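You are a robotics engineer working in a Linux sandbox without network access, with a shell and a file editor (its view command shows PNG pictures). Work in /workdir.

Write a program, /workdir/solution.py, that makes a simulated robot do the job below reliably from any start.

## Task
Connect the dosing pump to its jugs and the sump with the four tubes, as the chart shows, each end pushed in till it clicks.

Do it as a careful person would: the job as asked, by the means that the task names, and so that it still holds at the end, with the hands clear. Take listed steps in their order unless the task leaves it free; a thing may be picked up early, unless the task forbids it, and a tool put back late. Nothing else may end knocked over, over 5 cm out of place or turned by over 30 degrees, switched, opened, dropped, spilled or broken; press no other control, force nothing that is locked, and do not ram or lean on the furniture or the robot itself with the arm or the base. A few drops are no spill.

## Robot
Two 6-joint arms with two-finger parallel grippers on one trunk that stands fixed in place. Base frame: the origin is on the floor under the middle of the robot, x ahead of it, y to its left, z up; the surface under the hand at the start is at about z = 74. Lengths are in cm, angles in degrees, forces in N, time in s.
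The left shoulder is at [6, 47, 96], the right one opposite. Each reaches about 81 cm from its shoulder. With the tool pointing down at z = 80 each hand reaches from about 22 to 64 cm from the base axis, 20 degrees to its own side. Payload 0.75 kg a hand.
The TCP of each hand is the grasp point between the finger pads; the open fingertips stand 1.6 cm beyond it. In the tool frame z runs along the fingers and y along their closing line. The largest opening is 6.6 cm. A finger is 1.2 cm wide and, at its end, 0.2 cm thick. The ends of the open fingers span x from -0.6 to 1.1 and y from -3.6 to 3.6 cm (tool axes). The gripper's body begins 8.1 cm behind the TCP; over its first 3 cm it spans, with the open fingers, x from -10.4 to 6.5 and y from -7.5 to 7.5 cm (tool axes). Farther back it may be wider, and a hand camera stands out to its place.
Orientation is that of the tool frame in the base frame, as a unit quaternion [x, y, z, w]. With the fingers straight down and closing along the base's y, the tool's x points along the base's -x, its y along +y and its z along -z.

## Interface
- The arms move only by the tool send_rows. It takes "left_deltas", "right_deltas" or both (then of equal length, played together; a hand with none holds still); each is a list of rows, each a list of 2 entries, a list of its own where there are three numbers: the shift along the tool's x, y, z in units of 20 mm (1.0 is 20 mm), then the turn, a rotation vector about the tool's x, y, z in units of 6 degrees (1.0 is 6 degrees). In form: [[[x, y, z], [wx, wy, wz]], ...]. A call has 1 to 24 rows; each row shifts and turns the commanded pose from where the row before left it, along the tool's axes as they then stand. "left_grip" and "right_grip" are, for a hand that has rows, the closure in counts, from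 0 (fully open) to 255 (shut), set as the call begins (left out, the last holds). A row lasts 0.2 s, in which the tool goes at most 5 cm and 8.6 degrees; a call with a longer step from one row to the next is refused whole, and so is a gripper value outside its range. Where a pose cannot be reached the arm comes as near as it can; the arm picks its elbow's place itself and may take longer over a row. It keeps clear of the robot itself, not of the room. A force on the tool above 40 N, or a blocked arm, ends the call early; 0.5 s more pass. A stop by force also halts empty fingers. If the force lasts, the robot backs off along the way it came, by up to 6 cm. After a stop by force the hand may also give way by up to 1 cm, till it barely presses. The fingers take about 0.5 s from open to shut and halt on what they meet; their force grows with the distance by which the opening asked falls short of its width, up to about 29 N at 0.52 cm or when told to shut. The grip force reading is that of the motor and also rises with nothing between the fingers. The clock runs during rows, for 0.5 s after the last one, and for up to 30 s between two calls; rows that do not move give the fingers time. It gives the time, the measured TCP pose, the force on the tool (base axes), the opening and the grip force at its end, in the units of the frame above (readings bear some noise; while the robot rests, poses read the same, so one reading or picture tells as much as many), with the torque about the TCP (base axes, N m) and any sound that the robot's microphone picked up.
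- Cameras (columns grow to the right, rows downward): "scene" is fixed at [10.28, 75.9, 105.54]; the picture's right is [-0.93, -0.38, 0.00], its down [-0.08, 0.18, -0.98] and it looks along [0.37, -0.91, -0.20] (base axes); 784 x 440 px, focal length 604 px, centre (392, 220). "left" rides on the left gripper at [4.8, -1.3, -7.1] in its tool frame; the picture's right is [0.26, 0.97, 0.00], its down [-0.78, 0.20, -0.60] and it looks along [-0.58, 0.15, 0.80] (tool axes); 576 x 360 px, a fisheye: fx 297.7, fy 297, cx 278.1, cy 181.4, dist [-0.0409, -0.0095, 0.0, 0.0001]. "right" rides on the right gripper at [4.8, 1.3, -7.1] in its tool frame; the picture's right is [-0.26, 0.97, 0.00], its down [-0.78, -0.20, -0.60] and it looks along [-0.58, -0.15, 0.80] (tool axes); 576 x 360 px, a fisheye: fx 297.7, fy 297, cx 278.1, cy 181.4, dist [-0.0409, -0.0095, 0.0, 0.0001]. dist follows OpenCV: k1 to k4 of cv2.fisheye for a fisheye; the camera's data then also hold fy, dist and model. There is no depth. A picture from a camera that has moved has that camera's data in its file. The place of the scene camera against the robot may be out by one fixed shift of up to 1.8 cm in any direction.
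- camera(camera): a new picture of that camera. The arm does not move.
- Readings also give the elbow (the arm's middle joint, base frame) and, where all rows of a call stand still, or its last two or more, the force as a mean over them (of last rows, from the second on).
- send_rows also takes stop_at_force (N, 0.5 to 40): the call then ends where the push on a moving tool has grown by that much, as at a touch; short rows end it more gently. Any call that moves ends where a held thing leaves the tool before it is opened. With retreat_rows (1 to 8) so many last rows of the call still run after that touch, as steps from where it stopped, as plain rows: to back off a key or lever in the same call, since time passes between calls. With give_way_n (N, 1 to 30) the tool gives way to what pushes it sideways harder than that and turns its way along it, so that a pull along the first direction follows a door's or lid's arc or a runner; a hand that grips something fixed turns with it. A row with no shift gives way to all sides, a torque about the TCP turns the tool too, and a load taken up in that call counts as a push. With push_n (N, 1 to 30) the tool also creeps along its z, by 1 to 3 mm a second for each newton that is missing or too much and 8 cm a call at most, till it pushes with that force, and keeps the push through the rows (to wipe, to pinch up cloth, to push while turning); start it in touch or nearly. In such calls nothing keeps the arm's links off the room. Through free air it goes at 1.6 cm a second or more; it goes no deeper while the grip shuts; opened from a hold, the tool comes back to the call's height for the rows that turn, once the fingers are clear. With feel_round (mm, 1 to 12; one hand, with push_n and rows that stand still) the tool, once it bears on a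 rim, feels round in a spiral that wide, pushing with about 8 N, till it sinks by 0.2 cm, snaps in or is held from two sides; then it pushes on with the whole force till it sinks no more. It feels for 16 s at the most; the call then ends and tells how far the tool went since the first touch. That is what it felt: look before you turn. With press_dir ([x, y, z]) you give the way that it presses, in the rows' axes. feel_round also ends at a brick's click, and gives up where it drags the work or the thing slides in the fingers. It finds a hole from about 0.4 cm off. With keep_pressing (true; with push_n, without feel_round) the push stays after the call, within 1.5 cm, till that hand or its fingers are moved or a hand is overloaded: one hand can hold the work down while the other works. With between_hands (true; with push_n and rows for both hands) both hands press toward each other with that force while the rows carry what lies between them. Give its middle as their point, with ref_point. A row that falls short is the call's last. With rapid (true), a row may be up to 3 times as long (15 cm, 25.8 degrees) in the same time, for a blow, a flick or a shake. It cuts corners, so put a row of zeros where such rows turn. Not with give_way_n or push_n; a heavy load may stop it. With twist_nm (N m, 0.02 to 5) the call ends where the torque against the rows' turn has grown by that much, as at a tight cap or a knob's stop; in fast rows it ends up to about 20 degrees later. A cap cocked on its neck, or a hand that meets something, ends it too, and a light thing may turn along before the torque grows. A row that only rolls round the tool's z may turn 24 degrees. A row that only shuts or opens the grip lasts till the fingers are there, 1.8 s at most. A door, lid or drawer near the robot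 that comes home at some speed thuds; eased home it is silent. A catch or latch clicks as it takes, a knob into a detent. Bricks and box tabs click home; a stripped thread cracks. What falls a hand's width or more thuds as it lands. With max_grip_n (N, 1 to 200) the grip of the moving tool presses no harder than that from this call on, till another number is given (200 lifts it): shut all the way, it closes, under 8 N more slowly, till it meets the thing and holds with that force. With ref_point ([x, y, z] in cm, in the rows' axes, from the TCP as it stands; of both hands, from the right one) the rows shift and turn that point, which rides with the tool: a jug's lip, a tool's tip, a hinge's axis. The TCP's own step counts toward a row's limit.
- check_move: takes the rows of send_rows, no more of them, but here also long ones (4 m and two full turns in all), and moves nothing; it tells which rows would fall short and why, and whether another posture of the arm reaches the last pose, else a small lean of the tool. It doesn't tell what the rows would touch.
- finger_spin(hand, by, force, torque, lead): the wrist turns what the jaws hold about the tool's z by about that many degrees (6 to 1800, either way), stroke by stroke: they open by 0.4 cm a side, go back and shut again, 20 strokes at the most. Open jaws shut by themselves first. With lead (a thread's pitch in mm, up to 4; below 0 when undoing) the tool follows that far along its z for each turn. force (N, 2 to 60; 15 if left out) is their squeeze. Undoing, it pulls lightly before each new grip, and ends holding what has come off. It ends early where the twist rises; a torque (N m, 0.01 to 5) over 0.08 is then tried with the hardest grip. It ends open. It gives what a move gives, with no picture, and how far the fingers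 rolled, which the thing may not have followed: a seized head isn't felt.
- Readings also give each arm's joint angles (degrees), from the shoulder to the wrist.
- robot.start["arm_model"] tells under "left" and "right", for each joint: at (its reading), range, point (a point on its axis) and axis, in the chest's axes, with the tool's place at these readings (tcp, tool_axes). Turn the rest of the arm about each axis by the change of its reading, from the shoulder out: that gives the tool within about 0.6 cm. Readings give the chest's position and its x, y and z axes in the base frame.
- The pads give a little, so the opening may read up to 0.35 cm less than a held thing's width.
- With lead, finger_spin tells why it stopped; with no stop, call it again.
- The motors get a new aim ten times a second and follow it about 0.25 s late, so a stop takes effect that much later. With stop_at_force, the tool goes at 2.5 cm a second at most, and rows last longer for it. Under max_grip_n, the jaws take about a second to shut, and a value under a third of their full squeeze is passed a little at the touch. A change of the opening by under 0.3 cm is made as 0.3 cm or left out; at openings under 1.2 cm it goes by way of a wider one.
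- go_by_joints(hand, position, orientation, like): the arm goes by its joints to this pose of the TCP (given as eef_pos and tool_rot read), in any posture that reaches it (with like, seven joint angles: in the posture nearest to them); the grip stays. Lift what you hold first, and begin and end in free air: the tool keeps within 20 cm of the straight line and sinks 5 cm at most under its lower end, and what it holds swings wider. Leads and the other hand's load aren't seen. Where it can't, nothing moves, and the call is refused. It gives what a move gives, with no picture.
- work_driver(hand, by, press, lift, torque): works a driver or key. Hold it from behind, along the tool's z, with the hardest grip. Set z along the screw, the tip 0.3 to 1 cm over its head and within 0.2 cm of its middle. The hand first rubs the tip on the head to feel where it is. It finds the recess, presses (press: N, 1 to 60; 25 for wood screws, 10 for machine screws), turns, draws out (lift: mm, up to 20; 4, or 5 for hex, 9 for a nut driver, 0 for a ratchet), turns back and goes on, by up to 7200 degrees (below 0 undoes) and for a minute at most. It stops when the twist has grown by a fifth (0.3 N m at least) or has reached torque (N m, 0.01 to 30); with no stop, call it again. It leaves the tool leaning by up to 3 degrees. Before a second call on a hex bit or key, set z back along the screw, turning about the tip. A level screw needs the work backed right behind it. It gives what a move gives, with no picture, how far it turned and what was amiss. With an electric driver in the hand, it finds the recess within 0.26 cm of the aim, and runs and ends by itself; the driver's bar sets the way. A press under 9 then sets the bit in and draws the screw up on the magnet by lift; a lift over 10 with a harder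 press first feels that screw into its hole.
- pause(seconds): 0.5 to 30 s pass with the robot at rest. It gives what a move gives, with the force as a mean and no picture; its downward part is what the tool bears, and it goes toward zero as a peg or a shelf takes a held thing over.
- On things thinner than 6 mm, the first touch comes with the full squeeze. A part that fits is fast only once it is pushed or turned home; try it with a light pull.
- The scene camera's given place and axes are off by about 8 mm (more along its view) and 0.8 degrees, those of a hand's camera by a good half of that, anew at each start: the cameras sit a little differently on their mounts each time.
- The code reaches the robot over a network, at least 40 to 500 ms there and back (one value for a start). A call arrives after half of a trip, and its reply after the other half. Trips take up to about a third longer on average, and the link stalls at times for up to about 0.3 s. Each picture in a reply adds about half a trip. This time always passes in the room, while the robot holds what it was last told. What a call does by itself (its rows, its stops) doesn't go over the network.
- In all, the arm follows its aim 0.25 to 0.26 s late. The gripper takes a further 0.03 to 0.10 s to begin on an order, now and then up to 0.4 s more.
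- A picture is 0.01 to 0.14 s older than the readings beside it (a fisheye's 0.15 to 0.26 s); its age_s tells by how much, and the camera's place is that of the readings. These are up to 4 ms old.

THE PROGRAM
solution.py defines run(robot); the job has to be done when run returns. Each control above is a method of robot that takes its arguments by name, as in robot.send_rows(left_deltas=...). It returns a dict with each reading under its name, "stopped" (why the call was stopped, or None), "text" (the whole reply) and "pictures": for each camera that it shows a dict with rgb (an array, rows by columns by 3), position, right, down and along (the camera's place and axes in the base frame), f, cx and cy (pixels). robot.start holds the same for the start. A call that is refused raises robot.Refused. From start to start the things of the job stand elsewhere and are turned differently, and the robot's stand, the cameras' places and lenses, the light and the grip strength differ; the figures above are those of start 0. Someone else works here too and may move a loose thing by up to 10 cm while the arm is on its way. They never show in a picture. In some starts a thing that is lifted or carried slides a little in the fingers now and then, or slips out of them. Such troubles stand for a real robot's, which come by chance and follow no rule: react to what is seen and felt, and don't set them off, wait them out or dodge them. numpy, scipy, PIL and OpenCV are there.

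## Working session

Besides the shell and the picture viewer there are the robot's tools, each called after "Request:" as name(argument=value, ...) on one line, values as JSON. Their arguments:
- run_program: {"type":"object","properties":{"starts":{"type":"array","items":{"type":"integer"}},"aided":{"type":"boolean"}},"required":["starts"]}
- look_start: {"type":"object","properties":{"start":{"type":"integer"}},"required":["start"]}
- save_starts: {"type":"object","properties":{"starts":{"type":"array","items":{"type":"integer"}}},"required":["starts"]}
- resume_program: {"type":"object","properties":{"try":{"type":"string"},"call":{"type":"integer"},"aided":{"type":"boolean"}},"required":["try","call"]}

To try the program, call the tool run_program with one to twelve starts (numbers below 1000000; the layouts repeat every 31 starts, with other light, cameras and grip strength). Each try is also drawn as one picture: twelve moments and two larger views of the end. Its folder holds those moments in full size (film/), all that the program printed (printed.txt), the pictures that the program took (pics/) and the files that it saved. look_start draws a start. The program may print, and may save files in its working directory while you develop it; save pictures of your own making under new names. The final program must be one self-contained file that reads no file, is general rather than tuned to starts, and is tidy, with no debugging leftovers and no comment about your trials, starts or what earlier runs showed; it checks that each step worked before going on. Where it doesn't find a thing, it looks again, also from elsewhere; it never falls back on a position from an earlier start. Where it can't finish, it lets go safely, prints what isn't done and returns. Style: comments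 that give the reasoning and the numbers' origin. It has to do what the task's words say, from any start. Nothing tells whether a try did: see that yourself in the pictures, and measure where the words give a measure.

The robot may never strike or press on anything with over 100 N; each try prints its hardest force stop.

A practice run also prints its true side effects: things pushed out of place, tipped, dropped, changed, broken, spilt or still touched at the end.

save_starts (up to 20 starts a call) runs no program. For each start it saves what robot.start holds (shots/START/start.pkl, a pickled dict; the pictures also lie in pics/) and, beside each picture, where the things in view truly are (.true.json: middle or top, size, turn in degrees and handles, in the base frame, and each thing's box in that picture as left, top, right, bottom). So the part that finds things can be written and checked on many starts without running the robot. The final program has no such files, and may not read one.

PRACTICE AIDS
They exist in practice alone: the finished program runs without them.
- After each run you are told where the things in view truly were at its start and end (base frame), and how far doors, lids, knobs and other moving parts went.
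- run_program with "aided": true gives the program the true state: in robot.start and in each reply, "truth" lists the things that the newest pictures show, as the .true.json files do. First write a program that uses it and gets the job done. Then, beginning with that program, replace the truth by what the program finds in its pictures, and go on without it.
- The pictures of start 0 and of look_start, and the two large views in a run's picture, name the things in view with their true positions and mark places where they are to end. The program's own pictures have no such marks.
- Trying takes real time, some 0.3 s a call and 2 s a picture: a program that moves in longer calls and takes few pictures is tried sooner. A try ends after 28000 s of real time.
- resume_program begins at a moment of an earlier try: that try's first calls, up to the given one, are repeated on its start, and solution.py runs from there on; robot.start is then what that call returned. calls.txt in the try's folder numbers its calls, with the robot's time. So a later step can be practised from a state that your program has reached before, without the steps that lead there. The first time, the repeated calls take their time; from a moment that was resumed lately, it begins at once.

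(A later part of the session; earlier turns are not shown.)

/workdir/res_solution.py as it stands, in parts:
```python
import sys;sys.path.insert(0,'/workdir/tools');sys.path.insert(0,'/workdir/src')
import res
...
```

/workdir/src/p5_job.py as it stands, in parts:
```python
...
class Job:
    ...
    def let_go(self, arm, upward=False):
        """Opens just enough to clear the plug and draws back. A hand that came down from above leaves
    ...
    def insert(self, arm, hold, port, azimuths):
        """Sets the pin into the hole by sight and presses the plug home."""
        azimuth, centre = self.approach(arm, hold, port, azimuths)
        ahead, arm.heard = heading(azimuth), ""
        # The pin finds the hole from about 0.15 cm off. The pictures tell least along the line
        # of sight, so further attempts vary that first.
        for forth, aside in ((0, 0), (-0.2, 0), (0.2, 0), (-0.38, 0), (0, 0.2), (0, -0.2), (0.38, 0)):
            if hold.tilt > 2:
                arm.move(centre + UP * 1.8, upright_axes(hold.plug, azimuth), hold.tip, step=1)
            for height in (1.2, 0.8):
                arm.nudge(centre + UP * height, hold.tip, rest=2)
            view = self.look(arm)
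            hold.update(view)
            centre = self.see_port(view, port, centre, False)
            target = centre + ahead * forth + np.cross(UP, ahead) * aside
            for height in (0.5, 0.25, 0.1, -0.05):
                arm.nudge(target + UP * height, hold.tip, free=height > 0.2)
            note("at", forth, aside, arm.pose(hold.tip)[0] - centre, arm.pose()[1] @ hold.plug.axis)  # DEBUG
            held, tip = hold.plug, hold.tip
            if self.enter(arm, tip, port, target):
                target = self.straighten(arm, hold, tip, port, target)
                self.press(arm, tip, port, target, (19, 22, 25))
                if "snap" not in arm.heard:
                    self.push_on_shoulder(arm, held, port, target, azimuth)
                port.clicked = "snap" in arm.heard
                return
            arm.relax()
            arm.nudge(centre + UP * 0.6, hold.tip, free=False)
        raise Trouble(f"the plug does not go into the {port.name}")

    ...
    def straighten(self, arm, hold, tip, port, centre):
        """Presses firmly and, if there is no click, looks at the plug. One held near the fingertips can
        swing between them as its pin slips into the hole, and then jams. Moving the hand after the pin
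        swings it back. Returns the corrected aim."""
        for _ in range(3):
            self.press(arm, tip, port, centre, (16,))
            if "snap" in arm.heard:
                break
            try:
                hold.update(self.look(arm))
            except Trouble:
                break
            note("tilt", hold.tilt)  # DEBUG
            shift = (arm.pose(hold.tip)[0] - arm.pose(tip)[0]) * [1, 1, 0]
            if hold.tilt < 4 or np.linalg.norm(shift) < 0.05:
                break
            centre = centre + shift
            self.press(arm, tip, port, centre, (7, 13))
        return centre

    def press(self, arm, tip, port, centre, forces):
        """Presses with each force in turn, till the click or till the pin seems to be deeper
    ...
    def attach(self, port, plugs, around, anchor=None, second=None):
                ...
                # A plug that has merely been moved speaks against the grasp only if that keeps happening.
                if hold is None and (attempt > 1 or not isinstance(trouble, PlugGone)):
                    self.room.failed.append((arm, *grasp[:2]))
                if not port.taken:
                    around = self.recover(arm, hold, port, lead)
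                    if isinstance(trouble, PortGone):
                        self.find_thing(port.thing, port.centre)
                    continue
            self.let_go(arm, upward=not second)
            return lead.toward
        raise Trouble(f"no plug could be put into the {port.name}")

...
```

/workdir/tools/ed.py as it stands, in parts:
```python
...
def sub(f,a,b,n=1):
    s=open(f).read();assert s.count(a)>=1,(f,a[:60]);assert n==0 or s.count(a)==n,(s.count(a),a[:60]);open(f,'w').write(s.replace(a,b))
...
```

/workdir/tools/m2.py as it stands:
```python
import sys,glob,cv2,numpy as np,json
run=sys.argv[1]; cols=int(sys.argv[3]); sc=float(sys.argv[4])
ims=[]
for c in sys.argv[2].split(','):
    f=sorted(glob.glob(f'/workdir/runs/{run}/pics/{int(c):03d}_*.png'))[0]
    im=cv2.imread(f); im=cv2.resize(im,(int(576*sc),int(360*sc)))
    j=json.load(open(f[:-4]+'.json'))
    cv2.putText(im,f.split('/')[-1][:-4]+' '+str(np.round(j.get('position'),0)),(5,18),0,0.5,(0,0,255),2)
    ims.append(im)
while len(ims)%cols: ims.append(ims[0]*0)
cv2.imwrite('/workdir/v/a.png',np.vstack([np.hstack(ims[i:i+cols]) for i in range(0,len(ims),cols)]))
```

```bash
cd /workdir; cat > probe2_solution.py <<'EOF'
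def run(robot):
    print(robot.start.get("text"))
    print(robot.start.get("stopped"))
    r = robot.camera(camera="left")
    print([(t["name"],t.get("centre"),t.get("tilt")) for t in r.get("truth", []) if "tube plug" in t["name"] or "jug" in t["name"]])
    r = robot.pause(seconds=1)
    print(r["text"])
EOF
cp probe2_solution.py solution.py; python tools/m2.py 063_start617 187,189,191,193,202,214 3 0.8 2>&1 | tail -1
```

```text
(no output)
```

Request:
resume_program(try="063_start617", call=226, aided=true)

```text
start 617: the program ran to its end; ended at 396 s after 2 calls; force stops 1, the hardest at 42 N; side effects: dose a jug plug is still touched; picture: runs/064_start617/film.png
truly, at the start (base frame, cm): red dosing tube middle [42.9, 12.3, 74.3]; red tube plug middle [39.5, 1.3, 74.8], turned -9.0 degrees; red tube plug middle [44.1, 0.5, 74.8], turned 168.0 degrees; blue dosing tube middle [33.8, 19.2, 74.4]; blue tube plug middle [28.8, 8.6, 74.8], turned 164.0 degrees; blue tube plug middle [33.2, 7.5, 74.8], turned -12.0 degrees; red dosing tube middle [32.1, -33.0, 74.4]; red tube plug middle [31.3, -21.3, 74.8], turned -6.0 degrees; red tube plug middle [35.9, -22.0, 74.8], turned -78.0 degrees; blue dosing tube middle [35.2, -20.4, 74.4]; blue tube plug middle [34.9, -8.7, 74.8], turned 167.0 degrees; blue tube plug middle [39.4, -9.5, 74.8], turned -7.0 degrees; buffer jug middle [51.3, 11.7, 79.9], turned -93.0 degrees; twin dosing pump middle [52.3, -5.3, 78.0], turned -89.0 degrees; calcium jug middle [54.5, 24.0, 79.9], turned -90.0 degrees; nano sump middle [53.7, -27.7, 79.3], turned -89.0 degrees
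truly, at the end (base frame, cm): red dosing tube middle [47.3, 17.7, 87.6]; red tube plug middle [51.5, 24.0, 85.7], turned 75.0 degrees; red tube plug middle [38.1, 22.9, 75.5], turned -137.0 degrees; blue dosing tube middle [52.1, 1.1, 93.2]; blue tube plug middle [48.3, 11.8, 85.7], turned 91.0 degrees; red dosing tube middle [32.1, -33.0, 74.4]; red tube plug middle [31.3, -21.3, 74.8], turned -6.0 degrees; red tube plug middle [35.9, -22.0, 74.8], turned -78.0 degrees; blue dosing tube middle [35.2, -20.4, 74.4]; blue tube plug middle [34.9, -8.7, 74.8], turned 167.0 degrees; blue tube plug middle [39.4, -9.5, 74.8], turned -7.0 degrees; calcium jug middle [54.5, 24.0, 79.9], turned -90.0 degrees; buffer jug middle [51.3, 11.7, 79.9], turned -93.0 degrees; twin dosing pump middle [52.3, -5.2, 78.0], turned -89.0 degrees; tubing chart middle [75.7, -0.7, 87.3], turned -87.0 degrees; nano sump middle [53.7, -27.7, 79.3], turned -89.0 degrees
clock: 394.2
left_eef_pos: [51.82, 24.49, 88.92]
left_tool_rot: [0.717, 0.536, -0.374, 0.242]
left_wrist_force: [3.7, -1.3, 0.4]
left_moment: [0.11, 0.12, -0.11]
left_grip_width: 0.71
left_finger_force: 33.5
left_joint angles: [8.4, 43.0, 0.0, 72.5, 51.8, 83.6, -113.5]
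left_elbow: [30.48, 43.4, 113.89]
right_eef_pos: [21.6, -41.95, 106.03]
right_tool_rot: [-0.018, 1.0, 0.01, 0.012]
right_wrist_force: [0.1, 0.9, -0.3]
right_moment: [0.02, 0.01, 0.05]
right_grip_width: 6.59
right_finger_force: 0.0
right_joint angles: [17.1, -38.5, 0.0, 123.2, 0.7, 93.8, 15.1]
right_elbow: [-7.4, -51.09, 123.2]
left joints allow a turn about the tool's z of: [60.0, -280.0]
chest position: [0.01, -0.01, 95.99]
chest axes: [[1.0, 0.0, -0.0001], [0.0, 1.0, 0.0], [0.0001, 0.0, 1.0]]
stops so far: 1, the hardest at 42 N
stopped in row 3 (left hand): the force on the tool passed its limit at 42 N (the readings are from after the stop); the commanded pose is now the measured one
stopped in row 3 (left hand): the force on the tool passed its limit at 42 N (the readings are from after the stop); the commanded pose is now the measured one
[('red tube plug', [51.5, 24.0, 85.7], 0), ('red tube plug', [38.1, 22.9, 75.5], 47), ('blue tube plug', [48.3, 11.8, 85.7], 1), ('blue tube plug', [48.8, -8.0, 83.1], 0), ('red tube plug', [31.3, -21.3, 74.8], 90), ('red tube plug', [35.9, -22.0, 74.8], 87), ('blue tube plug', [34.9, -8.7, 74.8], 90), ('blue tube plug', [39.4, -9.5, 74.8], 90), ('calcium jug', [54.5, 24.0, 79.9], 0), ('buffer jug', [51.3, 11.7, 79.9], 0)]
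clock: 396.0
left_eef_pos: [51.82, 24.5, 88.92]
left_tool_rot: [0.715, 0.537, -0.375, 0.244]
left_wrist_force: [2.8, -0.7, 0.4]
left_mean force: [3.21, -0.44, -0.22]
left_moment: [0.18, 0.05, -0.01]
left_grip_width: 0.71
left_finger_force: 32.8
left_joint angles: [8.3, 43.0, 0.0, 72.6, 51.9, 83.6, -113.5]
left_elbow: [30.6, 43.39, 113.92]
right_eef_pos: [21.6, -41.95, 106.03]
right_tool_rot: [-0.018, 1.0, 0.01, 0.012]
right_wrist_force: [-0.2, -0.7, 0.1]
right_mean force: [0.31, -0.1, -0.09]
right_moment: [-0.01, 0.01, 0.0]
right_grip_width: 6.59
right_finger_force: 0.0
right_joint angles: [17.1, -38.5, 0.0, 123.2, 0.7, 93.8, 15.1]
right_elbow: [-7.4, -51.09, 123.2]
chest position: [0.0, -0.01, 95.99]
chest axes: [[1.0, 0.0, 0.0], [0.0, 1.0, 0.0], [0.0, 0.0, 1.0]]
stops so far: 1, the hardest at 42 N
```

```bash
cd /workdir; cp v/solution_061.py solution.py
```

```text
(no output)
```

```bash
cd /workdir; cp probe2_solution.py solution.py; grep -n "class Camera" -A48 src/p2_see.py
```

```text
26:class Camera:
27-    """A hand's fisheye camera: its lens, its nominal mount and its white balance."""
28-
29-    def __init__(self, arm):
30-        picture = arm.robot.start["pictures"][arm.hand]
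31-        self.arm = arm
32-        self.focal = np.array([picture["f"], picture["fy"]])
33-        self.middle = np.array([picture["cx"], picture["cy"]])
34-        self.distortion = np.array(picture["dist"])
35-        u, _, v = np.linalg.svd(np.array([picture["right"], picture["down"], picture["along"]], float).T)
36-        self.mount_axes = arm.read_axes.T @ u @ v
37-        self.mount_position = arm.read_axes.T @ (np.array(picture["position"]) - arm.read_position)
38-        self.gains = None
39-
40-    def mount(self):
41-        """The calibrated place and axes of the camera in the tool frame."""
42-        errors = self.arm.errors
43-        return self.mount_position + errors[6:9], turn(errors[9:12]) @ self.mount_axes
44-
45-    def stretch(self, angle):
46-        return 1 + np.polyval([*self.distortion[::-1], 0], angle ** 2)
47-
48-    def project(self, local):
49-        radius = np.hypot(local[..., 0], local[..., 1]) + 1e-12
50-        angle = np.arctan2(radius, local[..., 2])
51-        return local[..., :2] * (angle * self.stretch(angle) / radius)[..., None] * self.focal + self.middle
52-
53-    def unproject(self, pixels):
54-        flat = (pixels - self.middle) / self.focal
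55-        radius = np.linalg.norm(flat, axis=-1) + 1e-12
56-        angle = radius
57-        for _ in range(8):
58-            angle = radius / self.stretch(angle)
59-        return np.concatenate([flat * (np.sin(angle) / radius)[..., None], np.cos(angle)[..., None]], -1)
60-
61-    def look(self):
62-        return View(self, self.arm.robot.camera(camera=self.arm.hand)["pictures"][self.arm.hand]["rgb"])
63-
64-
65-class View:
66-    """One picture, the pose it was taken from, and maps of what its pixels look like."""
67-
68-    def __init__(self, camera, rgb):
69-        self.camera, self.q, self.plugs = camera, camera.arm.q.copy(), {}
70-        self.place()
71-        if camera.gains is None:
72-            # The strip between the robot and the things is mostly bare table.
73-            strip = np.array([[x, y, TABLE] for x in np.arange(26, 42, 0.5) for y in np.arange(-35, 35, 0.5)])
74-            seen = sample(rgb.astype(np.float32), self.project(strip))
```

Request:
resume_program(try="063_start617", call=196, aided=true)

```text
start 617: the program ran to its end; ended at 346 s after 2 calls; force stops 0; side effects: dose a jug plug is still touched; picture: runs/065_start617/film.png
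truly, at the start (base frame, cm): red dosing tube middle [42.9, 12.3, 74.3]; red tube plug middle [39.5, 1.3, 74.8], turned -9.0 degrees; red tube plug middle [44.1, 0.5, 74.8], turned 168.0 degrees; blue dosing tube middle [33.8, 19.2, 74.4]; blue tube plug middle [28.8, 8.6, 74.8], turned 164.0 degrees; blue tube plug middle [33.2, 7.5, 74.8], turned -12.0 degrees; red dosing tube middle [32.1, -33.0, 74.4]; red tube plug middle [31.3, -21.3, 74.8], turned -6.0 degrees; red tube plug middle [35.9, -22.0, 74.8], turned -78.0 degrees; blue dosing tube middle [35.2, -20.4, 74.4]; blue tube plug middle [34.9, -8.7, 74.8], turned 167.0 degrees; blue tube plug middle [39.4, -9.5, 74.8], turned -7.0 degrees; buffer jug middle [51.3, 11.7, 79.9], turned -93.0 degrees; twin dosing pump middle [52.3, -5.3, 78.0], turned -89.0 degrees; calcium jug middle [54.5, 24.0, 79.9], turned -90.0 degrees; nano sump middle [53.7, -27.7, 79.3], turned -89.0 degrees
truly, at the end (base frame, cm): red dosing tube middle [47.0, 17.8, 87.5]; red tube plug middle [51.6, 24.0, 85.7], turned 73.0 degrees; red tube plug middle [37.4, 22.6, 75.5], turned -133.0 degrees; blue dosing tube middle [52.1, 1.2, 93.2]; blue tube plug middle [48.3, 11.9, 85.7], turned 91.0 degrees; red dosing tube middle [32.1, -33.0, 74.4]; red tube plug middle [31.3, -21.3, 74.8], turned -6.0 degrees; red tube plug middle [35.9, -22.0, 74.8], turned -78.0 degrees; blue dosing tube middle [35.2, -20.4, 74.4]; blue tube plug middle [34.9, -8.7, 74.8], turned 167.0 degrees; blue tube plug middle [39.4, -9.5, 74.8], turned -7.0 degrees; calcium jug middle [54.6, 24.0, 79.9], turned -90.0 degrees; buffer jug middle [51.3, 11.7, 79.9], turned -93.0 degrees; twin dosing pump middle [52.3, -5.2, 78.0], turned -89.0 degrees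; tubing chart middle [75.7, -0.7, 87.3], turned -87.0 degrees; nano sump middle [53.7, -27.7, 79.3], turned -89.0 degrees
taken
None
[('red tube plug', [51.6, 24.0, 85.8], 1), ('red tube plug', [37.4, 22.6, 75.5], 48), ('blue tube plug', [48.3, 11.9, 85.7], 0), ('blue tube plug', [48.8, -8.0, 83.1], 0), ('red tube plug', [31.3, -21.3, 74.8], 90), ('red tube plug', [35.9, -22.0, 74.8], 87), ('blue tube plug', [34.9, -8.7, 74.8], 90), ('blue tube plug', [39.4, -9.5, 74.8], 90), ('calcium jug', [54.6, 24.0, 79.9], 0), ('buffer jug', [51.3, 11.7, 79.9], 0)]
clock: 345.9
left_eef_pos: [52.01, 24.92, 86.83]
left_tool_rot: [0.711, 0.544, -0.374, 0.243]
left_wrist_force: [7.9, -0.4, 17.7]
left_mean force: [7.98, -1.4, 18.27]
left_moment: [-0.13, 0.04, -0.04]
left_grip_width: 1.39
left_finger_force: 33.5
left_joint angles: [7.8, 44.9, 0.0, 73.3, 52.1, 81.8, -115.0]
left_elbow: [31.19, 43.49, 113.0]
right_eef_pos: [21.59, -41.93, 106.01]
right_tool_rot: [-0.019, 1.0, 0.01, 0.012]
right_wrist_force: [1.1, -0.3, -0.4]
right_mean force: [0.1, -0.05, -0.06]
right_moment: [0.01, 0.01, 0.04]
right_grip_width: 6.59
right_finger_force: 0.0
right_joint angles: [17.1, -38.5, 0.0, 123.2, 0.7, 93.8, 15.0]
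right_elbow: [-7.41, -51.1, 123.21]
chest position: [-0.02, -0.03, 95.99]
chest axes: [[1.0, 0.0, 0.0002], [0.0, 1.0, 0.0002], [-0.0002, -0.0002, 1.0]]
```

```bash
cd /workdir; cp v/solution_061.py solution.py
```

```text
(no output)
```

```bash
cd /workdir; cat > solution.py <<'EOF'
def run(robot):
    def short(r):
        print([l for l in r["text"].splitlines() if l.startswith(("clock","left_eef","left_wrist","left_mean")) or "heard" in l or "sound" in l])
        print([(t["name"],t.get("centre"),t.get("tilt")) for t in r.get("truth", []) if "red tube plug" in t["name"]][:1])
    short(robot.start)
    for _ in range(2):
        short(robot.send_rows(left_deltas=[[[0,0,0],[0,0,0]]]*3))
    r = robot.camera(camera="left")
    print(sorted(r.keys()))
    short(r)
EOF
```

```text
(no output)
```

Request:
resume_program(try="063_start617", call=195, aided=true)

```text
start 617: the program ran to its end; ended at 347 s after 3 calls; force stops 0; side effects: dose a jug plug is still touched; picture: runs/066_start617/film.png
truly, at the start (base frame, cm): red dosing tube middle [42.9, 12.3, 74.3]; red tube plug middle [39.5, 1.3, 74.8], turned -9.0 degrees; red tube plug middle [44.1, 0.5, 74.8], turned 168.0 degrees; blue dosing tube middle [33.8, 19.2, 74.4]; blue tube plug middle [28.8, 8.6, 74.8], turned 164.0 degrees; blue tube plug middle [33.2, 7.5, 74.8], turned -12.0 degrees; red dosing tube middle [32.1, -33.0, 74.4]; red tube plug middle [31.3, -21.3, 74.8], turned -6.0 degrees; red tube plug middle [35.9, -22.0, 74.8], turned -78.0 degrees; blue dosing tube middle [35.2, -20.4, 74.4]; blue tube plug middle [34.9, -8.7, 74.8], turned 167.0 degrees; blue tube plug middle [39.4, -9.5, 74.8], turned -7.0 degrees; buffer jug middle [51.3, 11.7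, 79.9], turned -93.0 degrees; twin dosing pump middle [52.3, -5.3, 78.0], turned -89.0 degrees; calcium jug middle [54.5, 24.0, 79.9], turned -90.0 degrees; nano sump middle [53.7, -27.7, 79.3], turned -89.0 degrees
truly, at the end (base frame, cm): red dosing tube middle [47.0, 17.8, 87.5]; red tube plug middle [51.6, 24.0, 85.7], turned 73.0 degrees; red tube plug middle [37.4, 22.6, 75.5], turned -133.0 degrees; blue dosing tube middle [52.1, 1.2, 93.2]; blue tube plug middle [48.3, 11.9, 85.7], turned 91.0 degrees; red dosing tube middle [32.1, -33.0, 74.4]; red tube plug middle [31.3, -21.3, 74.8], turned -6.0 degrees; red tube plug middle [35.9, -22.0, 74.8], turned -78.0 degrees; blue dosing tube middle [35.2, -20.4, 74.4]; blue tube plug middle [34.9, -8.7, 74.8], turned 167.0 degrees; blue tube plug middle [39.4, -9.5, 74.8], turned -7.0 degrees; calcium jug middle [54.6, 24.0, 79.9], turned -90.0 degrees; buffer jug middle [51.3, 11.7, 79.9], turned -93.0 degrees; twin dosing pump middle [52.3, -5.2, 78.0], turned -89.0 degrees; tubing chart middle [75.7, -0.7, 87.3], turned -87.0 degrees; nano sump middle [53.7, -27.7, 79.3], turned -89.0 degrees
['clock: 343.9', 'left_eef_pos: [52.01, 24.92, 86.97]', 'left_wrist_force: [7.0, -1.7, 18.9]', 'left_mean force: [6.47, -1.04, 19.29]']
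[('red tube plug', [51.6, 24.0, 85.9], 1)]
['clock: 345.1', 'left_eef_pos: [52.01, 24.92, 86.83]', 'left_wrist_force: [8.1, -0.3, 17.7]', 'left_mean force: [7.84, -1.38, 18.08]', 'heard: snap']
[('red tube plug', [51.6, 24.0, 85.7], 1)]
['clock: 346.3', 'left_eef_pos: [52.01, 24.92, 86.83]', 'left_wrist_force: [7.1, -1.3, 17.6]', 'left_mean force: [7.87, -1.39, 18.54]']
[('red tube plug', [51.6, 24.0, 85.7], 1)]
['pictures', 'stopped', 'taken', 'text', 'truth']
[]
[('red tube plug', [51.6, 24.0, 85.7], 1)]
```

```bash
cd /workdir; cp solution.py probe3_solution.py; cp v/solution_061.py solution.py
```

```text
(no output)
```

```bash
cd /workdir/tools; cat > /tmp/e.py <<'EOF'
import sys; sys.path.insert(0,'/workdir/tools')
from ed import sub
f="../src/p5_job.py"
sub(f,"""            self.press(arm, tip, port, centre, (16,))
            if "snap" in arm.heard:
""","""            # A picture's reply carries no sound, so the push is eased first: no click may fall into it.
            self.press(arm, tip, port, centre, (16, 7))
            if "snap" in arm.heard:
""")
sub(f,"""                port.clicked = "snap" in arm.heard
                return
""","""                return
""")
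sub(f,"""            self.let_go(arm, upward=not second)
            return lead.toward
""","""            port.clicked = "snap" in arm.heard
            self.let_go(arm, upward=not second)
            return lead.toward
""")
EOF
python /tmp/e.py && python build.py && cd .. && diff final.py v/solution_061.py; python -m pyflakes final.py 2>&1 | head; cp final.py solution.py; cp final.py v/solution_067.py; cp -r src src_067; grep -n "SEATED_DEPTH" final.py
```

```text
1874 lines
1657a1658
>                 port.clicked = "snap" in arm.heard
1680,1681c1681
<             # A picture's reply carries no sound, so the push is eased first: no click may fall into it.
<             self.press(arm, tip, port, centre, (16, 7))
---
>             self.press(arm, tip, port, centre, (16,))
1820d1819
<             port.clicked = "snap" in arm.heard
python3.13: No module named pyflakes
1062:HELD_WIDTH, SEATED_DEPTH = 1.38, 0.9
1239:        place = port.centre - UP * SEATED_DEPTH
1708:                if "snap" in arm.heard or depth > SEATED_DEPTH + 0.3:
```

Request:
run_program(starts=[617,624,625,626,627,628,629,630,631,632,633,634])

```text
start 617: the program ran to its end; ended at 726 s after 428 calls; force stops 0; side effects: none; picture: runs/067_start617/film.png
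truly, at the start (base frame, cm): red dosing tube middle [42.9, 12.3, 74.3]; red tube plug middle [39.5, 1.3, 74.8], turned -9.0 degrees; red tube plug middle [44.1, 0.5, 74.8], turned 168.0 degrees; blue dosing tube middle [33.8, 19.2, 74.4]; blue tube plug middle [28.8, 8.6, 74.8], turned 164.0 degrees; blue tube plug middle [33.2, 7.5, 74.8], turned -12.0 degrees; red dosing tube middle [32.1, -33.0, 74.4]; red tube plug middle [31.3, -21.3, 74.8], turned -6.0 degrees; red tube plug middle [35.9, -22.0, 74.8], turned -78.0 degrees; blue dosing tube middle [35.2, -20.4, 74.4]; blue tube plug middle [34.9, -8.7, 74.8], turned 167.0 degrees; blue tube plug middle [39.4, -9.5, 74.8], turned -7.0 degrees; buffer jug middle [51.3, 11.7, 79.9], turned -93.0 degrees; twin dosing pump middle [52.3, -5.3, 78.0], turned -89.0 degrees; calcium jug middle [54.5, 24.0, 79.9], turned -90.0 degrees; nano sump middle [53.7, -27.7, 79.3], turned -89.0 degrees
truly, at the end (base frame, cm): red dosing tube middle [52.7, 11.7, 93.0]; red tube plug middle [51.5, 24.0, 85.7], turned 70.0 degrees; red tube plug middle [48.6, 1.6, 83.1], turned -100.0 degrees; blue dosing tube middle [52.9, 1.3, 92.5]; blue tube plug middle [48.3, 11.8, 85.8], turned 88.0 degrees; blue tube plug middle [48.8, -8.0, 83.2], turned -89.0 degrees; red dosing tube middle [51.7, -11.4, 93.8]; blue dosing tube middle [51.9, -19.1, 94.3]; blue tube plug middle [49.2, -29.0, 85.7], turned 107.0 degrees; nano sump middle [53.7, -27.7, 79.3], turned -89.0 degrees
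All eight plugs clicked home.

start 624: the program ran to its end; ended at 748 s after 428 calls; force stops 0; side effects: none; picture: runs/067_start624/film.png
truly, at the start (base frame, cm): red dosing tube middle [35.8, 27.4, 74.4]; red tube plug middle [36.5, 15.8, 74.8], turned 17.0 degrees; red tube plug middle [41.0, 16.9, 74.8], turned -168.0 degrees; blue dosing tube middle [28.0, 33.3, 74.4]; blue tube plug middle [28.1, 21.6, 74.8], turned -170.0 degrees; blue tube plug middle [32.6, 22.6, 74.8], turned 14.0 degrees; red dosing tube middle [29.2, -3.6, 74.4]; red tube plug middle [24.0, 6.9, 74.8], turned 17.0 degrees; red tube plug middle [28.5, 8.1, 74.8], turned -167.0 degrees; blue dosing tube middle [31.5, -15.7, 74.5]; blue tube plug middle [33.6, -4.1, 74.8], turned -109.0 degrees; blue tube plug middle [38.1, -6.1, 74.8], turned 155.0 degrees; calcium jug middle [50.5, 34.1, 79.9], turned -93.0 degrees; buffer jug middle [51.7, 22.4, 79.9], turned -93.0 degrees; twin dosing pump middle [50.2, 6.2, 78.0], turned -93.0 degrees; nano sump middle [51.3, -19.3, 79.3], turned -97.0 degrees
truly, at the end (base frame, cm): red dosing tube middle [50.0, 22.7, 93.5]; red tube plug middle [47.5, 34.3, 85.8], turned 66.0 degrees; red tube plug middle [46.9, 13.3, 83.1], turned -126.0 degrees; blue dosing tube middle [50.9, 11.7, 93.7]; blue tube plug middle [48.6, 22.6, 85.8], turned 91.0 degrees; blue tube plug middle [46.5, 3.7, 83.2], turned -142.0 degrees; red dosing tube middle [49.9, -1.0, 93.1]; red tube plug middle [46.8, 9.0, 83.2], turned -20.0 degrees; blue dosing tube middle [49.1, -8.8, 93.9]; blue tube plug middle [46.2, -0.6, 83.1], turned -25.0 degrees; calcium jug middle [50.5, 34.1, 79.9], turned -93.0 degrees; buffer jug middle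 [51.6, 22.4, 79.9], turned -93.0 degrees
sump B: the right arm cannot reach [34. -4. 79.]
All eight plugs clicked home.

start 625: the program ran to its end; ended at 982 s after 521 calls; force stops 0; side effects: none; picture: runs/067_start625/film.png
truly, at the start (base frame, cm): red dosing tube middle [29.0, -1.5, 74.3]; red tube plug middle [25.3, -12.9, 74.8], turned 13.0 degrees; red tube plug middle [29.7, -11.9, 74.8], turned -168.0 degrees; blue dosing tube middle [22.8, 13.2, 74.4]; blue tube plug middle [22.6, 1.5, 74.8], turned -171.0 degrees; blue tube plug middle [27.1, 2.3, 74.8], turned -172.0 degrees; red dosing tube middle [26.2, -44.5, 74.4]; red tube plug middle [22.1, -33.6, 74.8], turned 11.0 degrees; red tube plug middle [26.6, -32.8, 74.8], turned -172.0 degrees; blue dosing tube middle [35.9, -34.4, 74.4]; blue tube plug middle [29.4, -24.6, 74.8], turned -160.0 degrees; blue tube plug middle [33.6, -22.9, 74.8], turned 25.0 degrees; buffer jug middle [42.2, 1.7, 79.9], turned -89.0 degrees; twin dosing pump middle [43.5, -15.9, 78.0], turned -96.0 degrees; calcium jug middle [45.9, 13.1, 79.9], turned -95.0 degrees; nano sump middle [47.1, -38.3, 79.3], turned -90.0 degrees
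truly, at the end (base frame, cm): red dosing tube middle [40.7, 2.5, 88.2]; red tube plug middle [43.0, 13.3, 85.7], turned 48.0 degrees; red tube plug middle [40.6, -8.8, 83.2], turned -100.0 degrees; blue dosing tube middle [43.7, -8.8, 92.6]; blue tube plug middle [39.2, 1.6, 85.8], turned 102.0 degrees; blue tube plug middle [39.6, -18.2, 83.1], turned -69.0 degrees; red dosing tube middle [37.3, -25.0, 82.4]; red tube plug middle [40.1, -12.9, 83.2], turned 34.0 degrees; red tube plug middle [42.5, -33.1, 85.8], turned -113.0 degrees; blue dosing tube middle [43.9, -29.2, 94.1]; blue tube plug middle [42.6, -39.5, 85.7], turned 81.0 degrees; blue tube plug middle [39.2, -22.5, 83.2], turned -39.0 degrees; nano sump middle [47.1, -38.3, 79.3], turned -90.0 degrees; twin dosing pump middle [43.4, -15.9, 78.0], turned -96.0 degrees
pump A in: the plug does not lie as it did
pump A in: the plug does not lie as it did
pump A in: the plug does not lie as it did
pump A in: the plug is not in the fingers
All eight plugs clicked home.

start 626: the program ran to its end; ended at 683 s after 397 calls; force stops 0; side effects: none; picture: runs/067_start626/film.png
truly, at the start (base frame, cm): red dosing tube middle [39.5, -5.0, 74.3]; red tube plug middle [32.6, -14.6, 74.8], turned -19.0 degrees; red tube plug middle [36.9, -16.2, 74.8], turned 159.0 degrees; blue dosing tube middle [31.2, 6.4, 74.4]; blue tube plug middle [31.5, -5.3, 74.8], turned -169.0 degrees; blue tube plug middle [36.0, -4.3, 74.8], turned 44.0 degrees; red dosing tube middle [29.3, -40.6, 74.4]; red tube plug middle [29.0, -28.9, 74.8], turned -8.0 degrees; red tube plug middle [33.5, -29.7, 74.8], turned 168.0 degrees; blue dosing tube middle [42.4, -29.7, 74.4]; blue tube plug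 middle [40.9, -18.1, 74.8], turned 174.0 degrees; blue tube plug middle [45.5, -18.4, 74.8], turned -1.0 degrees; calcium jug middle [54.6, 14.8, 79.9], turned -95.0 degrees; buffer jug middle [59.1, 2.0, 79.9], turned -77.0 degrees; twin dosing pump middle [55.9, -14.9, 78.0], turned -95.0 degrees; nano sump middle [57.4, -38.5, 79.3], turned -79.0 degrees
truly, at the end (base frame, cm): red dosing tube middle [53.8, 2.6, 93.7]; red tube plug middle [51.6, 15.0, 85.7], turned 71.0 degrees; red tube plug middle [52.9, -7.7, 83.1], turned -179.0 degrees; blue dosing tube middle [58.4, -9.5, 92.5]; blue tube plug middle [56.2, 1.3, 85.7], turned 84.0 degrees; blue tube plug middle [52.1, -17.2, 83.2], turned -85.0 degrees; red dosing tube middle [55.7, -22.6, 93.4]; red tube plug middle [52.0, -34.2, 85.7], turned 107.0 degrees; red tube plug middle [52.5, -11.9, 83.1], turned -36.0 degrees; blue dosing tube middle [54.7, -28.7, 92.5]; blue tube plug middle [53.2, -40.5, 85.7], turned 110.0 degrees; blue tube plug middle [51.7, -21.4, 83.1], turned -24.0 degrees; nano sump middle [57.4, -38.5, 79.3], turned -79.0 degrees
All eight plugs clicked home.

start 627: the program ran to its end; ended at 755 s after 386 calls; force stops 0; side effects: none; picture: runs/067_start627/film.png
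truly, at the start (base frame, cm): red dosing tube middle [44.4, 20.8, 74.4]; red tube plug middle [39.9, 10.1, 74.8], turned -9.0 degrees; red tube plug middle [44.4, 9.2, 74.8], turned 166.0 degrees; blue dosing tube middle [27.3, 21.6, 74.3]; blue tube plug middle [31.6, 10.7, 74.8], turned -147.0 degrees; blue tube plug middle [35.4, 13.2, 74.8], turned -147.0 degrees; red dosing tube middle [43.1, -11.7, 74.4]; red tube plug middle [35.0, -3.3, 74.8], turned 35.0 degrees; red tube plug middle [38.9, -0.8, 74.8], turned -149.0 degrees; blue dosing tube middle [45.6, -20.0, 74.5]; blue tube plug middle [41.0, -9.5, 74.8], turned 9.0 degrees; blue tube plug middle [45.4, -8.2, 74.8], turned 16.0 degrees; buffer jug middle [55.3, 16.2, 79.9], turned -84.0 degrees; calcium jug middle [59.2, 28.8, 79.9], turned -82.0 degrees; nano sump middle [55.7, -25.8, 79.3], turned -97.0 degrees; twin dosing pump middle [56.0, -0.3, 78.0], turned -98.0 degrees
truly, at the end (base frame, cm): red dosing tube middle [56.9, 16.4, 93.9]; red tube plug middle [56.2, 28.4, 85.7], turned 90.0 degrees; red tube plug middle [53.4, 7.0, 83.1], turned -137.0 degrees; blue dosing tube middle [56.6, 5.3, 92.8]; blue tube plug middle [52.4, 15.7, 85.8], turned 69.0 degrees; blue tube plug middle [52.1, -2.5, 83.2], turned -157.0 degrees; red dosing tube middle [55.6, -8.3, 93.4]; red tube plug middle [51.8, -20.1, 85.7], turned 109.0 degrees; red tube plug middle [52.9, 2.8, 83.2], turned -31.0 degrees; blue dosing tube middle [53.9, -14.7, 92.4]; blue tube plug middle [51.0, -26.4, 85.7], turned 78.0 degrees; blue tube plug middle [51.5, -6.7, 83.1], turned -42.0 degrees
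sump B: the plug does not lie as it did
All eight plugs clicked home.

start 628: the program ran to its end; ended at 642 s after 394 calls; force stops 0; side effects: none; picture: runs/067_start628/film.png
truly, at the start (base frame, cm): red dosing tube middle [39.9, 10.5, 74.3]; red tube plug middle [36.0, -0.8, 74.8], turned 13.0 degrees; red tube plug middle [40.4, 0.1, 74.8], turned -169.0 degrees; blue dosing tube middle [29.6, 21.7, 74.4]; blue tube plug middle [33.6, 10.7, 74.8], turned -150.0 degrees; blue tube plug middle [37.5, 13.1, 74.8], turned -155.0 degrees; red dosing tube middle [34.3, -28.2, 74.4]; red tube plug middle [30.3, -17.2, 74.8], turned 10.0 degrees; red tube plug middle [34.9, -16.5, 74.8], turned -173.0 degrees; blue dosing tube middle [43.6, -27.1, 74.4]; blue tube plug middle [42.3, -15.4, 74.8], turned 173.0 degrees; blue tube plug middle [46.9, -15.8, 74.8], turned -2.0 degrees; buffer jug middle [52.7, 16.3, 79.9], turned -84.0 degrees; nano sump middle [56.9, -22.1, 79.3], turned -82.0 degrees; twin dosing pump middle [54.1, 0.2, 78.0], turned -93.0 degrees; calcium jug middle [56.0, 29.5, 79.9], turned -98.0 degrees
truly, at the end (base frame, cm): red dosing tube middle [52.5, 17.3, 93.8]; red tube plug middle [53.1, 29.9, 85.8], turned 84.0 degrees; red tube plug middle [50.8, 7.4, 83.2], turned 177.0 degrees; blue dosing tube middle [53.8, 5.7, 93.3]; blue tube plug middle [49.8, 15.9, 85.7], turned 67.0 degrees; blue tube plug middle [50.3, -2.3, 83.1], turned -144.0 degrees; red dosing tube middle [53.7, -5.9, 93.8]; red tube plug middle [50.6, 3.1, 83.1], turned -34.0 degrees; blue dosing tube middle [54.2, -13.5, 94.2]
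All eight plugs clicked home.

start 629: the program ran to its end; ended at 755 s after 453 calls; force stops 0; side effects: none; picture: runs/067_start629/film.png
truly, at the start (base frame, cm): red dosing tube middle [45.5, 9.6, 74.3]; red tube plug middle [40.7, 0.3, 74.8], turned -35.0 degrees; red tube plug middle [44.5, -2.4, 74.8], turned 144.0 degrees; blue dosing tube middle [29.2, 6.9, 74.4]; blue tube plug middle [29.0, -4.8, 74.8], turned -171.0 degrees; blue tube plug middle [33.5, -4.0, 74.8], turned 13.0 degrees; red dosing tube middle [32.9, -26.9, 74.4]; red tube plug middle [29.7, -15.6, 74.8], turned 6.0 degrees; red tube plug middle [34.3, -15.3, 74.8], turned -177.0 degrees; blue dosing tube middle [42.8, -24.6, 74.4]; blue tube plug middle [40.4, -13.2, 74.8], turned 178.0 degrees; blue tube plug middle [45.0, -13.1, 74.8], turned 3.0 degrees; nano sump middle [53.4, -28.9, 79.3], turned -83.0 degrees; twin dosing pump middle [54.1, -5.7, 78.0], turned -96.0 degrees; buffer jug middle [53.6, 11.1, 79.9], turned -97.0 degrees; calcium jug middle [51.8, 23.0, 79.9], turned -91.0 degrees
truly, at the end (base frame, cm): red dosing tube middle [52.9, 12.4, 92.5]; red tube plug middle [48.8, 23.0, 85.7], turned 68.0 degrees; red tube plug middle [51.3, 1.6, 83.1], turned -147.0 degrees; blue dosing tube middle [54.1, 0.6, 93.4]; blue tube plug middle [50.6, 11.5, 85.8], turned 93.0 degrees; blue tube plug middle [50.2, -8.0, 83.1], turned -138.0 degrees; red dosing tube middle [52.2, -12.6, 93.7]; red tube plug middle [48.3, -24.2, 85.8], turned 104.0 degrees; red tube plug middle [50.9, -2.6, 83.3], turned -21.0 degrees; blue dosing tube middle [52.0, -20.4, 94.4]; blue tube plug middle [49.1, -30.6, 85.7], turned 86.0 degrees; blue tube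 plug middle [49.8, -12.2, 83.2], turned -39.0 degrees; nano sump middle [53.4, -28.9, 79.3], turned -83.0 degrees; calcium jug middle [51.8, 23.0, 79.9], turned -91.0 degrees
All eight plugs clicked home.

start 630: the program ran to its end; ended at 1239 s after 566 calls; force stops 0; side effects: none; picture: runs/067_start630/film.png
truly, at the start (base frame, cm): red dosing tube middle [32.2, 2.6, 74.4]; red tube plug middle [30.8, -8.9, 74.8], turned 5.0 degrees; red tube plug middle [34.9, -8.7, 74.8], turned 178.0 degrees; blue dosing tube middle [32.6, 14.7, 74.4]; blue tube plug middle [26.9, 4.0, 74.8], turned 151.0 degrees; blue tube plug middle [33.7, 3.0, 74.8], turned -98.0 degrees; red dosing tube middle [26.2, -31.5, 74.4]; red tube plug middle [23.6, -20.1, 74.8], turned 3.0 degrees; red tube plug middle [28.2, -20.0, 74.8], turned 179.0 degrees; blue dosing tube middle [41.7, -25.4, 74.4]; blue tube plug middle [37.5, -14.5, 74.8], turned -172.0 degrees; blue tube plug middle [42.0, -13.7, 74.8], turned 13.0 degrees; nano sump middle [51.7, -34.3, 79.3], turned -89.0 degrees; buffer jug middle [47.3, 6.9, 79.9], turned -101.0 degrees; calcium jug middle [49.5, 19.0, 79.9], turned -90.0 degrees; twin dosing pump middle [51.9, -11.2, 78.0], turned -101.0 degrees
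truly, at the end (base frame, cm): red dosing tube middle [50.4, 6.9, 93.5]; red tube plug middle [46.5, 19.0, 85.8], turned 71.0 degrees; red tube plug middle [49.7, -3.7, 83.2], turned -147.0 degrees; blue dosing tube middle [50.5, -2.8, 93.1]; blue tube plug middle [44.4, 7.5, 85.7], turned 102.0 degrees; blue tube plug middle [48.0, -13.1, 83.7], turned -142.0 degrees; red dosing tube middle [50.8, -17.5, 93.4]; red tube plug middle [47.2, -29.1, 85.7], turned 119.0 degrees; red tube plug middle [48.9, -7.9, 83.2], turned -46.0 degrees; blue dosing tube middle [50.0, -25.2, 94.2]; blue tube plug middle [47.2, -35.5, 85.7], turned 87.0 degrees; blue tube plug middle [47.1, -17.3, 83.1], turned -68.0 degrees; nano sump middle [51.7, -34.3, 79.3], turned -89.0 degrees; calcium jug middle [49.5, 19.0, 79.9], turned -90.0 degrees
pump B in: the plug does not stand in the pump B in
pump B in: the right arm cannot reach [ 48. -13.  87.]
pump B in: the right arm cannot reach [ 48. -13.  87.]
Leaving the tube from the buffer jug to the pump B in: the blue plug is not to be found
Leaving the tube from the buffer jug to the pump B in: the blue plug is not to be found
No plug has clicked into: pump B in

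start 631: the program ran to its end; ended at 772 s after 419 calls; force stops 0; side effects: none; picture: runs/067_start631/film.png
truly, at the start (base frame, cm): red dosing tube middle [31.7, 0.1, 74.4]; red tube plug middle [33.6, -11.4, 74.8], turned 24.0 degrees; red tube plug middle [37.9, -9.8, 74.8], turned -161.0 degrees; blue dosing tube middle [22.7, 10.5, 74.3]; blue tube plug middle [23.1, -1.2, 74.8], turned -168.0 degrees; blue tube plug middle [27.6, -0.1, 74.8], turned 16.0 degrees; red dosing tube middle [27.7, -22.8, 74.4]; red tube plug middle [25.2, -11.4, 74.8], turned 3.0 degrees; red tube plug middle [29.8, -11.3, 74.8], turned 179.0 degrees; blue dosing tube middle [34.6, -36.1, 74.4]; blue tube plug middle [34.7, -24.4, 74.8], turned 166.0 degrees; blue tube plug middle [39.2, -25.4, 74.8], turned -9.0 degrees; buffer jug middle [49.0, 6.0, 79.9], turned -105.0 degrees; calcium jug middle [49.3, 19.4, 79.9], turned -85.0 degrees; nano sump middle [52.8, -35.5, 79.3], turned -94.0 degrees; twin dosing pump middle [49.4, -10.8, 78.0], turned -92.0 degrees
truly, at the end (base frame, cm): red dosing tube middle [48.8, 6.7, 93.3]; red tube plug middle [46.3, 19.1, 85.7], turned 86.0 degrees; red tube plug middle [46.0, -3.7, 83.1], turned -155.0 degrees; blue dosing tube middle [43.8, -2.7, 84.6]; blue tube plug middle [45.7, -13.3, 83.1], turned -169.0 degrees; blue tube plug middle [46.1, 6.7, 85.7], turned 100.0 degrees; red dosing tube middle [51.0, -17.9, 93.0]; red tube plug middle [48.7, -29.9, 85.7], turned 128.0 degrees; red tube plug middle [45.9, -8.0, 83.2], turned -23.0 degrees; blue dosing tube middle [50.2, -24.3, 91.9]; blue tube plug middle [48.2, -36.3, 85.7], turned 92.0 degrees; blue tube plug middle [45.6, -17.5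, 83.1], turned -23.0 degrees; nano sump middle [52.8, -35.5, 79.3], turned -94.0 degrees; calcium jug middle [49.3, 19.4, 79.9], turned -85.0 degrees
pump B in: the hand met something on its way down
All eight plugs clicked home.

start 632: the program ran to its end; ended at 683 s after 404 calls; force stops 0; side effects: none; picture: runs/067_start632/film.png
truly, at the start (base frame, cm): red dosing tube middle [42.3, 18.6, 74.4]; red tube plug middle [39.4, 7.3, 74.8], turned -5.0 degrees; red tube plug middle [43.9, 7.0, 74.8], turned 175.0 degrees; blue dosing tube middle [37.3, 10.5, 74.4]; blue tube plug middle [39.3, -1.0, 74.8], turned -160.0 degrees; blue tube plug middle [43.6, 0.7, 74.8], turned 24.0 degrees; red dosing tube middle [31.7, -24.7, 74.4]; red tube plug middle [32.4, -13.0, 74.8], turned -13.0 degrees; red tube plug middle [36.9, -14.2, 74.8], turned 163.0 degrees; blue dosing tube middle [42.0, -19.6, 74.4]; blue tube plug middle [39.7, -8.1, 74.8], turned 178.0 degrees; blue tube plug middle [44.3, -8.1, 74.8], turned 3.0 degrees; buffer jug middle [51.4, 18.2, 79.9], turned -93.0 degrees; calcium jug middle [56.1, 30.5, 79.9], turned -86.0 degrees; twin dosing pump middle [53.4, 1.2, 78.0], turned -84.0 degrees; nano sump middle [55.6, -23.2, 79.3], turned -87.0 degrees
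truly, at the end (base frame, cm): red dosing tube middle [53.4, 17.9, 93.4]; red tube plug middle [53.1, 30.2, 85.8], turned 90.0 degrees; red tube plug middle [49.1, 7.8, 83.2], turned -92.0 degrees; blue dosing tube middle [53.4, 7.7, 93.1]; blue tube plug middle [48.4, 18.4, 85.8], turned 110.0 degrees; blue tube plug middle [50.1, -1.8, 83.2], turned -125.0 degrees; red dosing tube middle [52.6, -6.1, 93.6]; red tube plug middle [50.8, -18.2, 85.7], turned 114.0 degrees; red tube plug middle [49.5, 3.5, 83.2], turned -24.0 degrees; blue dosing tube middle [53.4, -13.8, 94.1]; blue tube plug middle [51.2, -24.6, 85.7], turned 110.0 degrees
calcium jug: the plug does not lie as it did
All eight plugs clicked home.

start 633: the program ran to its end; ended at 663 s after 384 calls; force stops 0; side effects: none; picture: runs/067_start633/film.png
truly, at the start (base frame, cm): red dosing tube middle [46.0, 13.4, 74.4]; red tube plug middle [44.6, 1.8, 74.8], turned 7.0 degrees; red tube plug middle [49.2, 2.2, 74.8], turned -178.0 degrees; blue dosing tube middle [37.4, 16.6, 74.4]; blue tube plug middle [35.0, 5.1, 74.8], turned 178.0 degrees; blue tube plug middle [39.6, 5.1, 74.8], turned 2.0 degrees; red dosing tube middle [30.7, -22.0, 74.5]; red tube plug middle [30.9, -10.2, 74.8], turned -13.0 degrees; red tube plug middle [36.6, -11.8, 74.8], turned -106.0 degrees; blue dosing tube middle [36.4, -13.5, 74.4]; blue tube plug middle [34.9, -1.9, 74.8], turned 173.0 degrees; blue tube plug middle [39.5, -2.2, 74.8], turned 3.0 degrees; nano sump middle [54.6, -22.3, 79.3], turned -90.0 degrees; twin dosing pump middle [58.8, -0.7, 78.0], turned -95.0 degrees; buffer jug middle [56.7, 16.1, 79.9], turned -100.0 degrees
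truly, at the end (base frame, cm): red dosing tube middle [57.4, 16.3, 94.0]; red tube plug middle [55.0, 28.2, 85.7], turned 98.0 degrees; red tube plug middle [55.9, 6.5, 83.1], turned -132.0 degrees; blue dosing tube middle [57.9, 5.8, 93.3]; blue tube plug middle [53.8, 16.6, 85.7], turned 70.0 degrees; blue tube plug middle [55.0, -3.1, 83.2], turned -153.0 degrees; red dosing tube middle [55.6, -6.8, 93.8]; red tube plug middle [50.1, -17.0, 85.7], turned 108.0 degrees; red tube plug middle [55.5, 2.2, 83.2], turned -19.0 degrees; blue dosing tube middle [54.8, -14.3, 94.5]; blue tube plug middle [50.1, -23.4, 85.7], turned 97.0 degrees; blue tube plug middle [54.7, -7.3, 83.1], turned -51.0 degrees
All eight plugs clicked home.

start 634: the program ran to its end; ended at 770 s after 439 calls; force stops 0; side effects: none; picture: runs/067_start634/film.png
truly, at the start (base frame, cm): red dosing tube middle [38.6, 0.5, 74.3]; red tube plug middle [33.1, -10.0, 74.8], turned -8.0 degrees; red tube plug middle [37.7, -10.7, 74.8], turned -9.0 degrees; blue dosing tube middle [43.2, 5.9, 74.5]; blue tube plug middle [38.8, -4.5, 74.8], turned 160.0 degrees; blue tube plug middle [43.1, -6.1, 74.8], turned 156.0 degrees; red dosing tube middle [28.0, -33.9, 74.3]; red tube plug middle [29.1, -22.2, 74.8], turned -16.0 degrees; red tube plug middle [33.5, -23.5, 74.8], turned 162.0 degrees; blue dosing tube middle [35.5, -28.6, 74.4]; blue tube plug middle [36.6, -16.9, 74.8], turned 161.0 degrees; blue tube plug middle [41.0, -18.2, 74.8], turned -14.0 degrees; buffer jug middle [51.7, 6.7, 79.9], turned -96.0 degrees; nano sump middle [54.0, -35.5, 79.3], turned -94.0 degrees; calcium jug middle [54.5, 19.0, 79.9], turned -90.0 degrees; twin dosing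 pump middle [55.9, -10.7, 78.0], turned -85.0 degrees
truly, at the end (base frame, cm): red dosing tube middle [53.1, 6.0, 93.9]; red tube plug middle [51.6, 18.9, 85.7], turned 92.0 degrees; red tube plug middle [51.7, -4.1, 83.1], turned -167.0 degrees; blue dosing tube middle [53.7, -3.4, 93.4]; blue tube plug middle [48.8, 7.0, 85.8], turned 93.0 degrees; blue tube plug middle [52.6, -13.7, 83.1], turned -99.0 degrees; red dosing tube middle [53.2, -18.2, 93.7]; red tube plug middle [49.9, -30.0, 85.8], turned 109.0 degrees; red tube plug middle [52.1, -8.4, 83.1], turned -32.0 degrees; blue dosing tube middle [53.3, -26.0, 94.3]; blue tube plug middle [49.4, -36.4, 85.7], turned 99.0 degrees; blue tube plug middle [53.0, -17.9, 83.1], turned -22.0 degrees; nano sump middle [54.0, -35.5, 79.3], turned -94.0 degrees
calcium jug: the plug does not lie as it did
All eight plugs clicked home.
```

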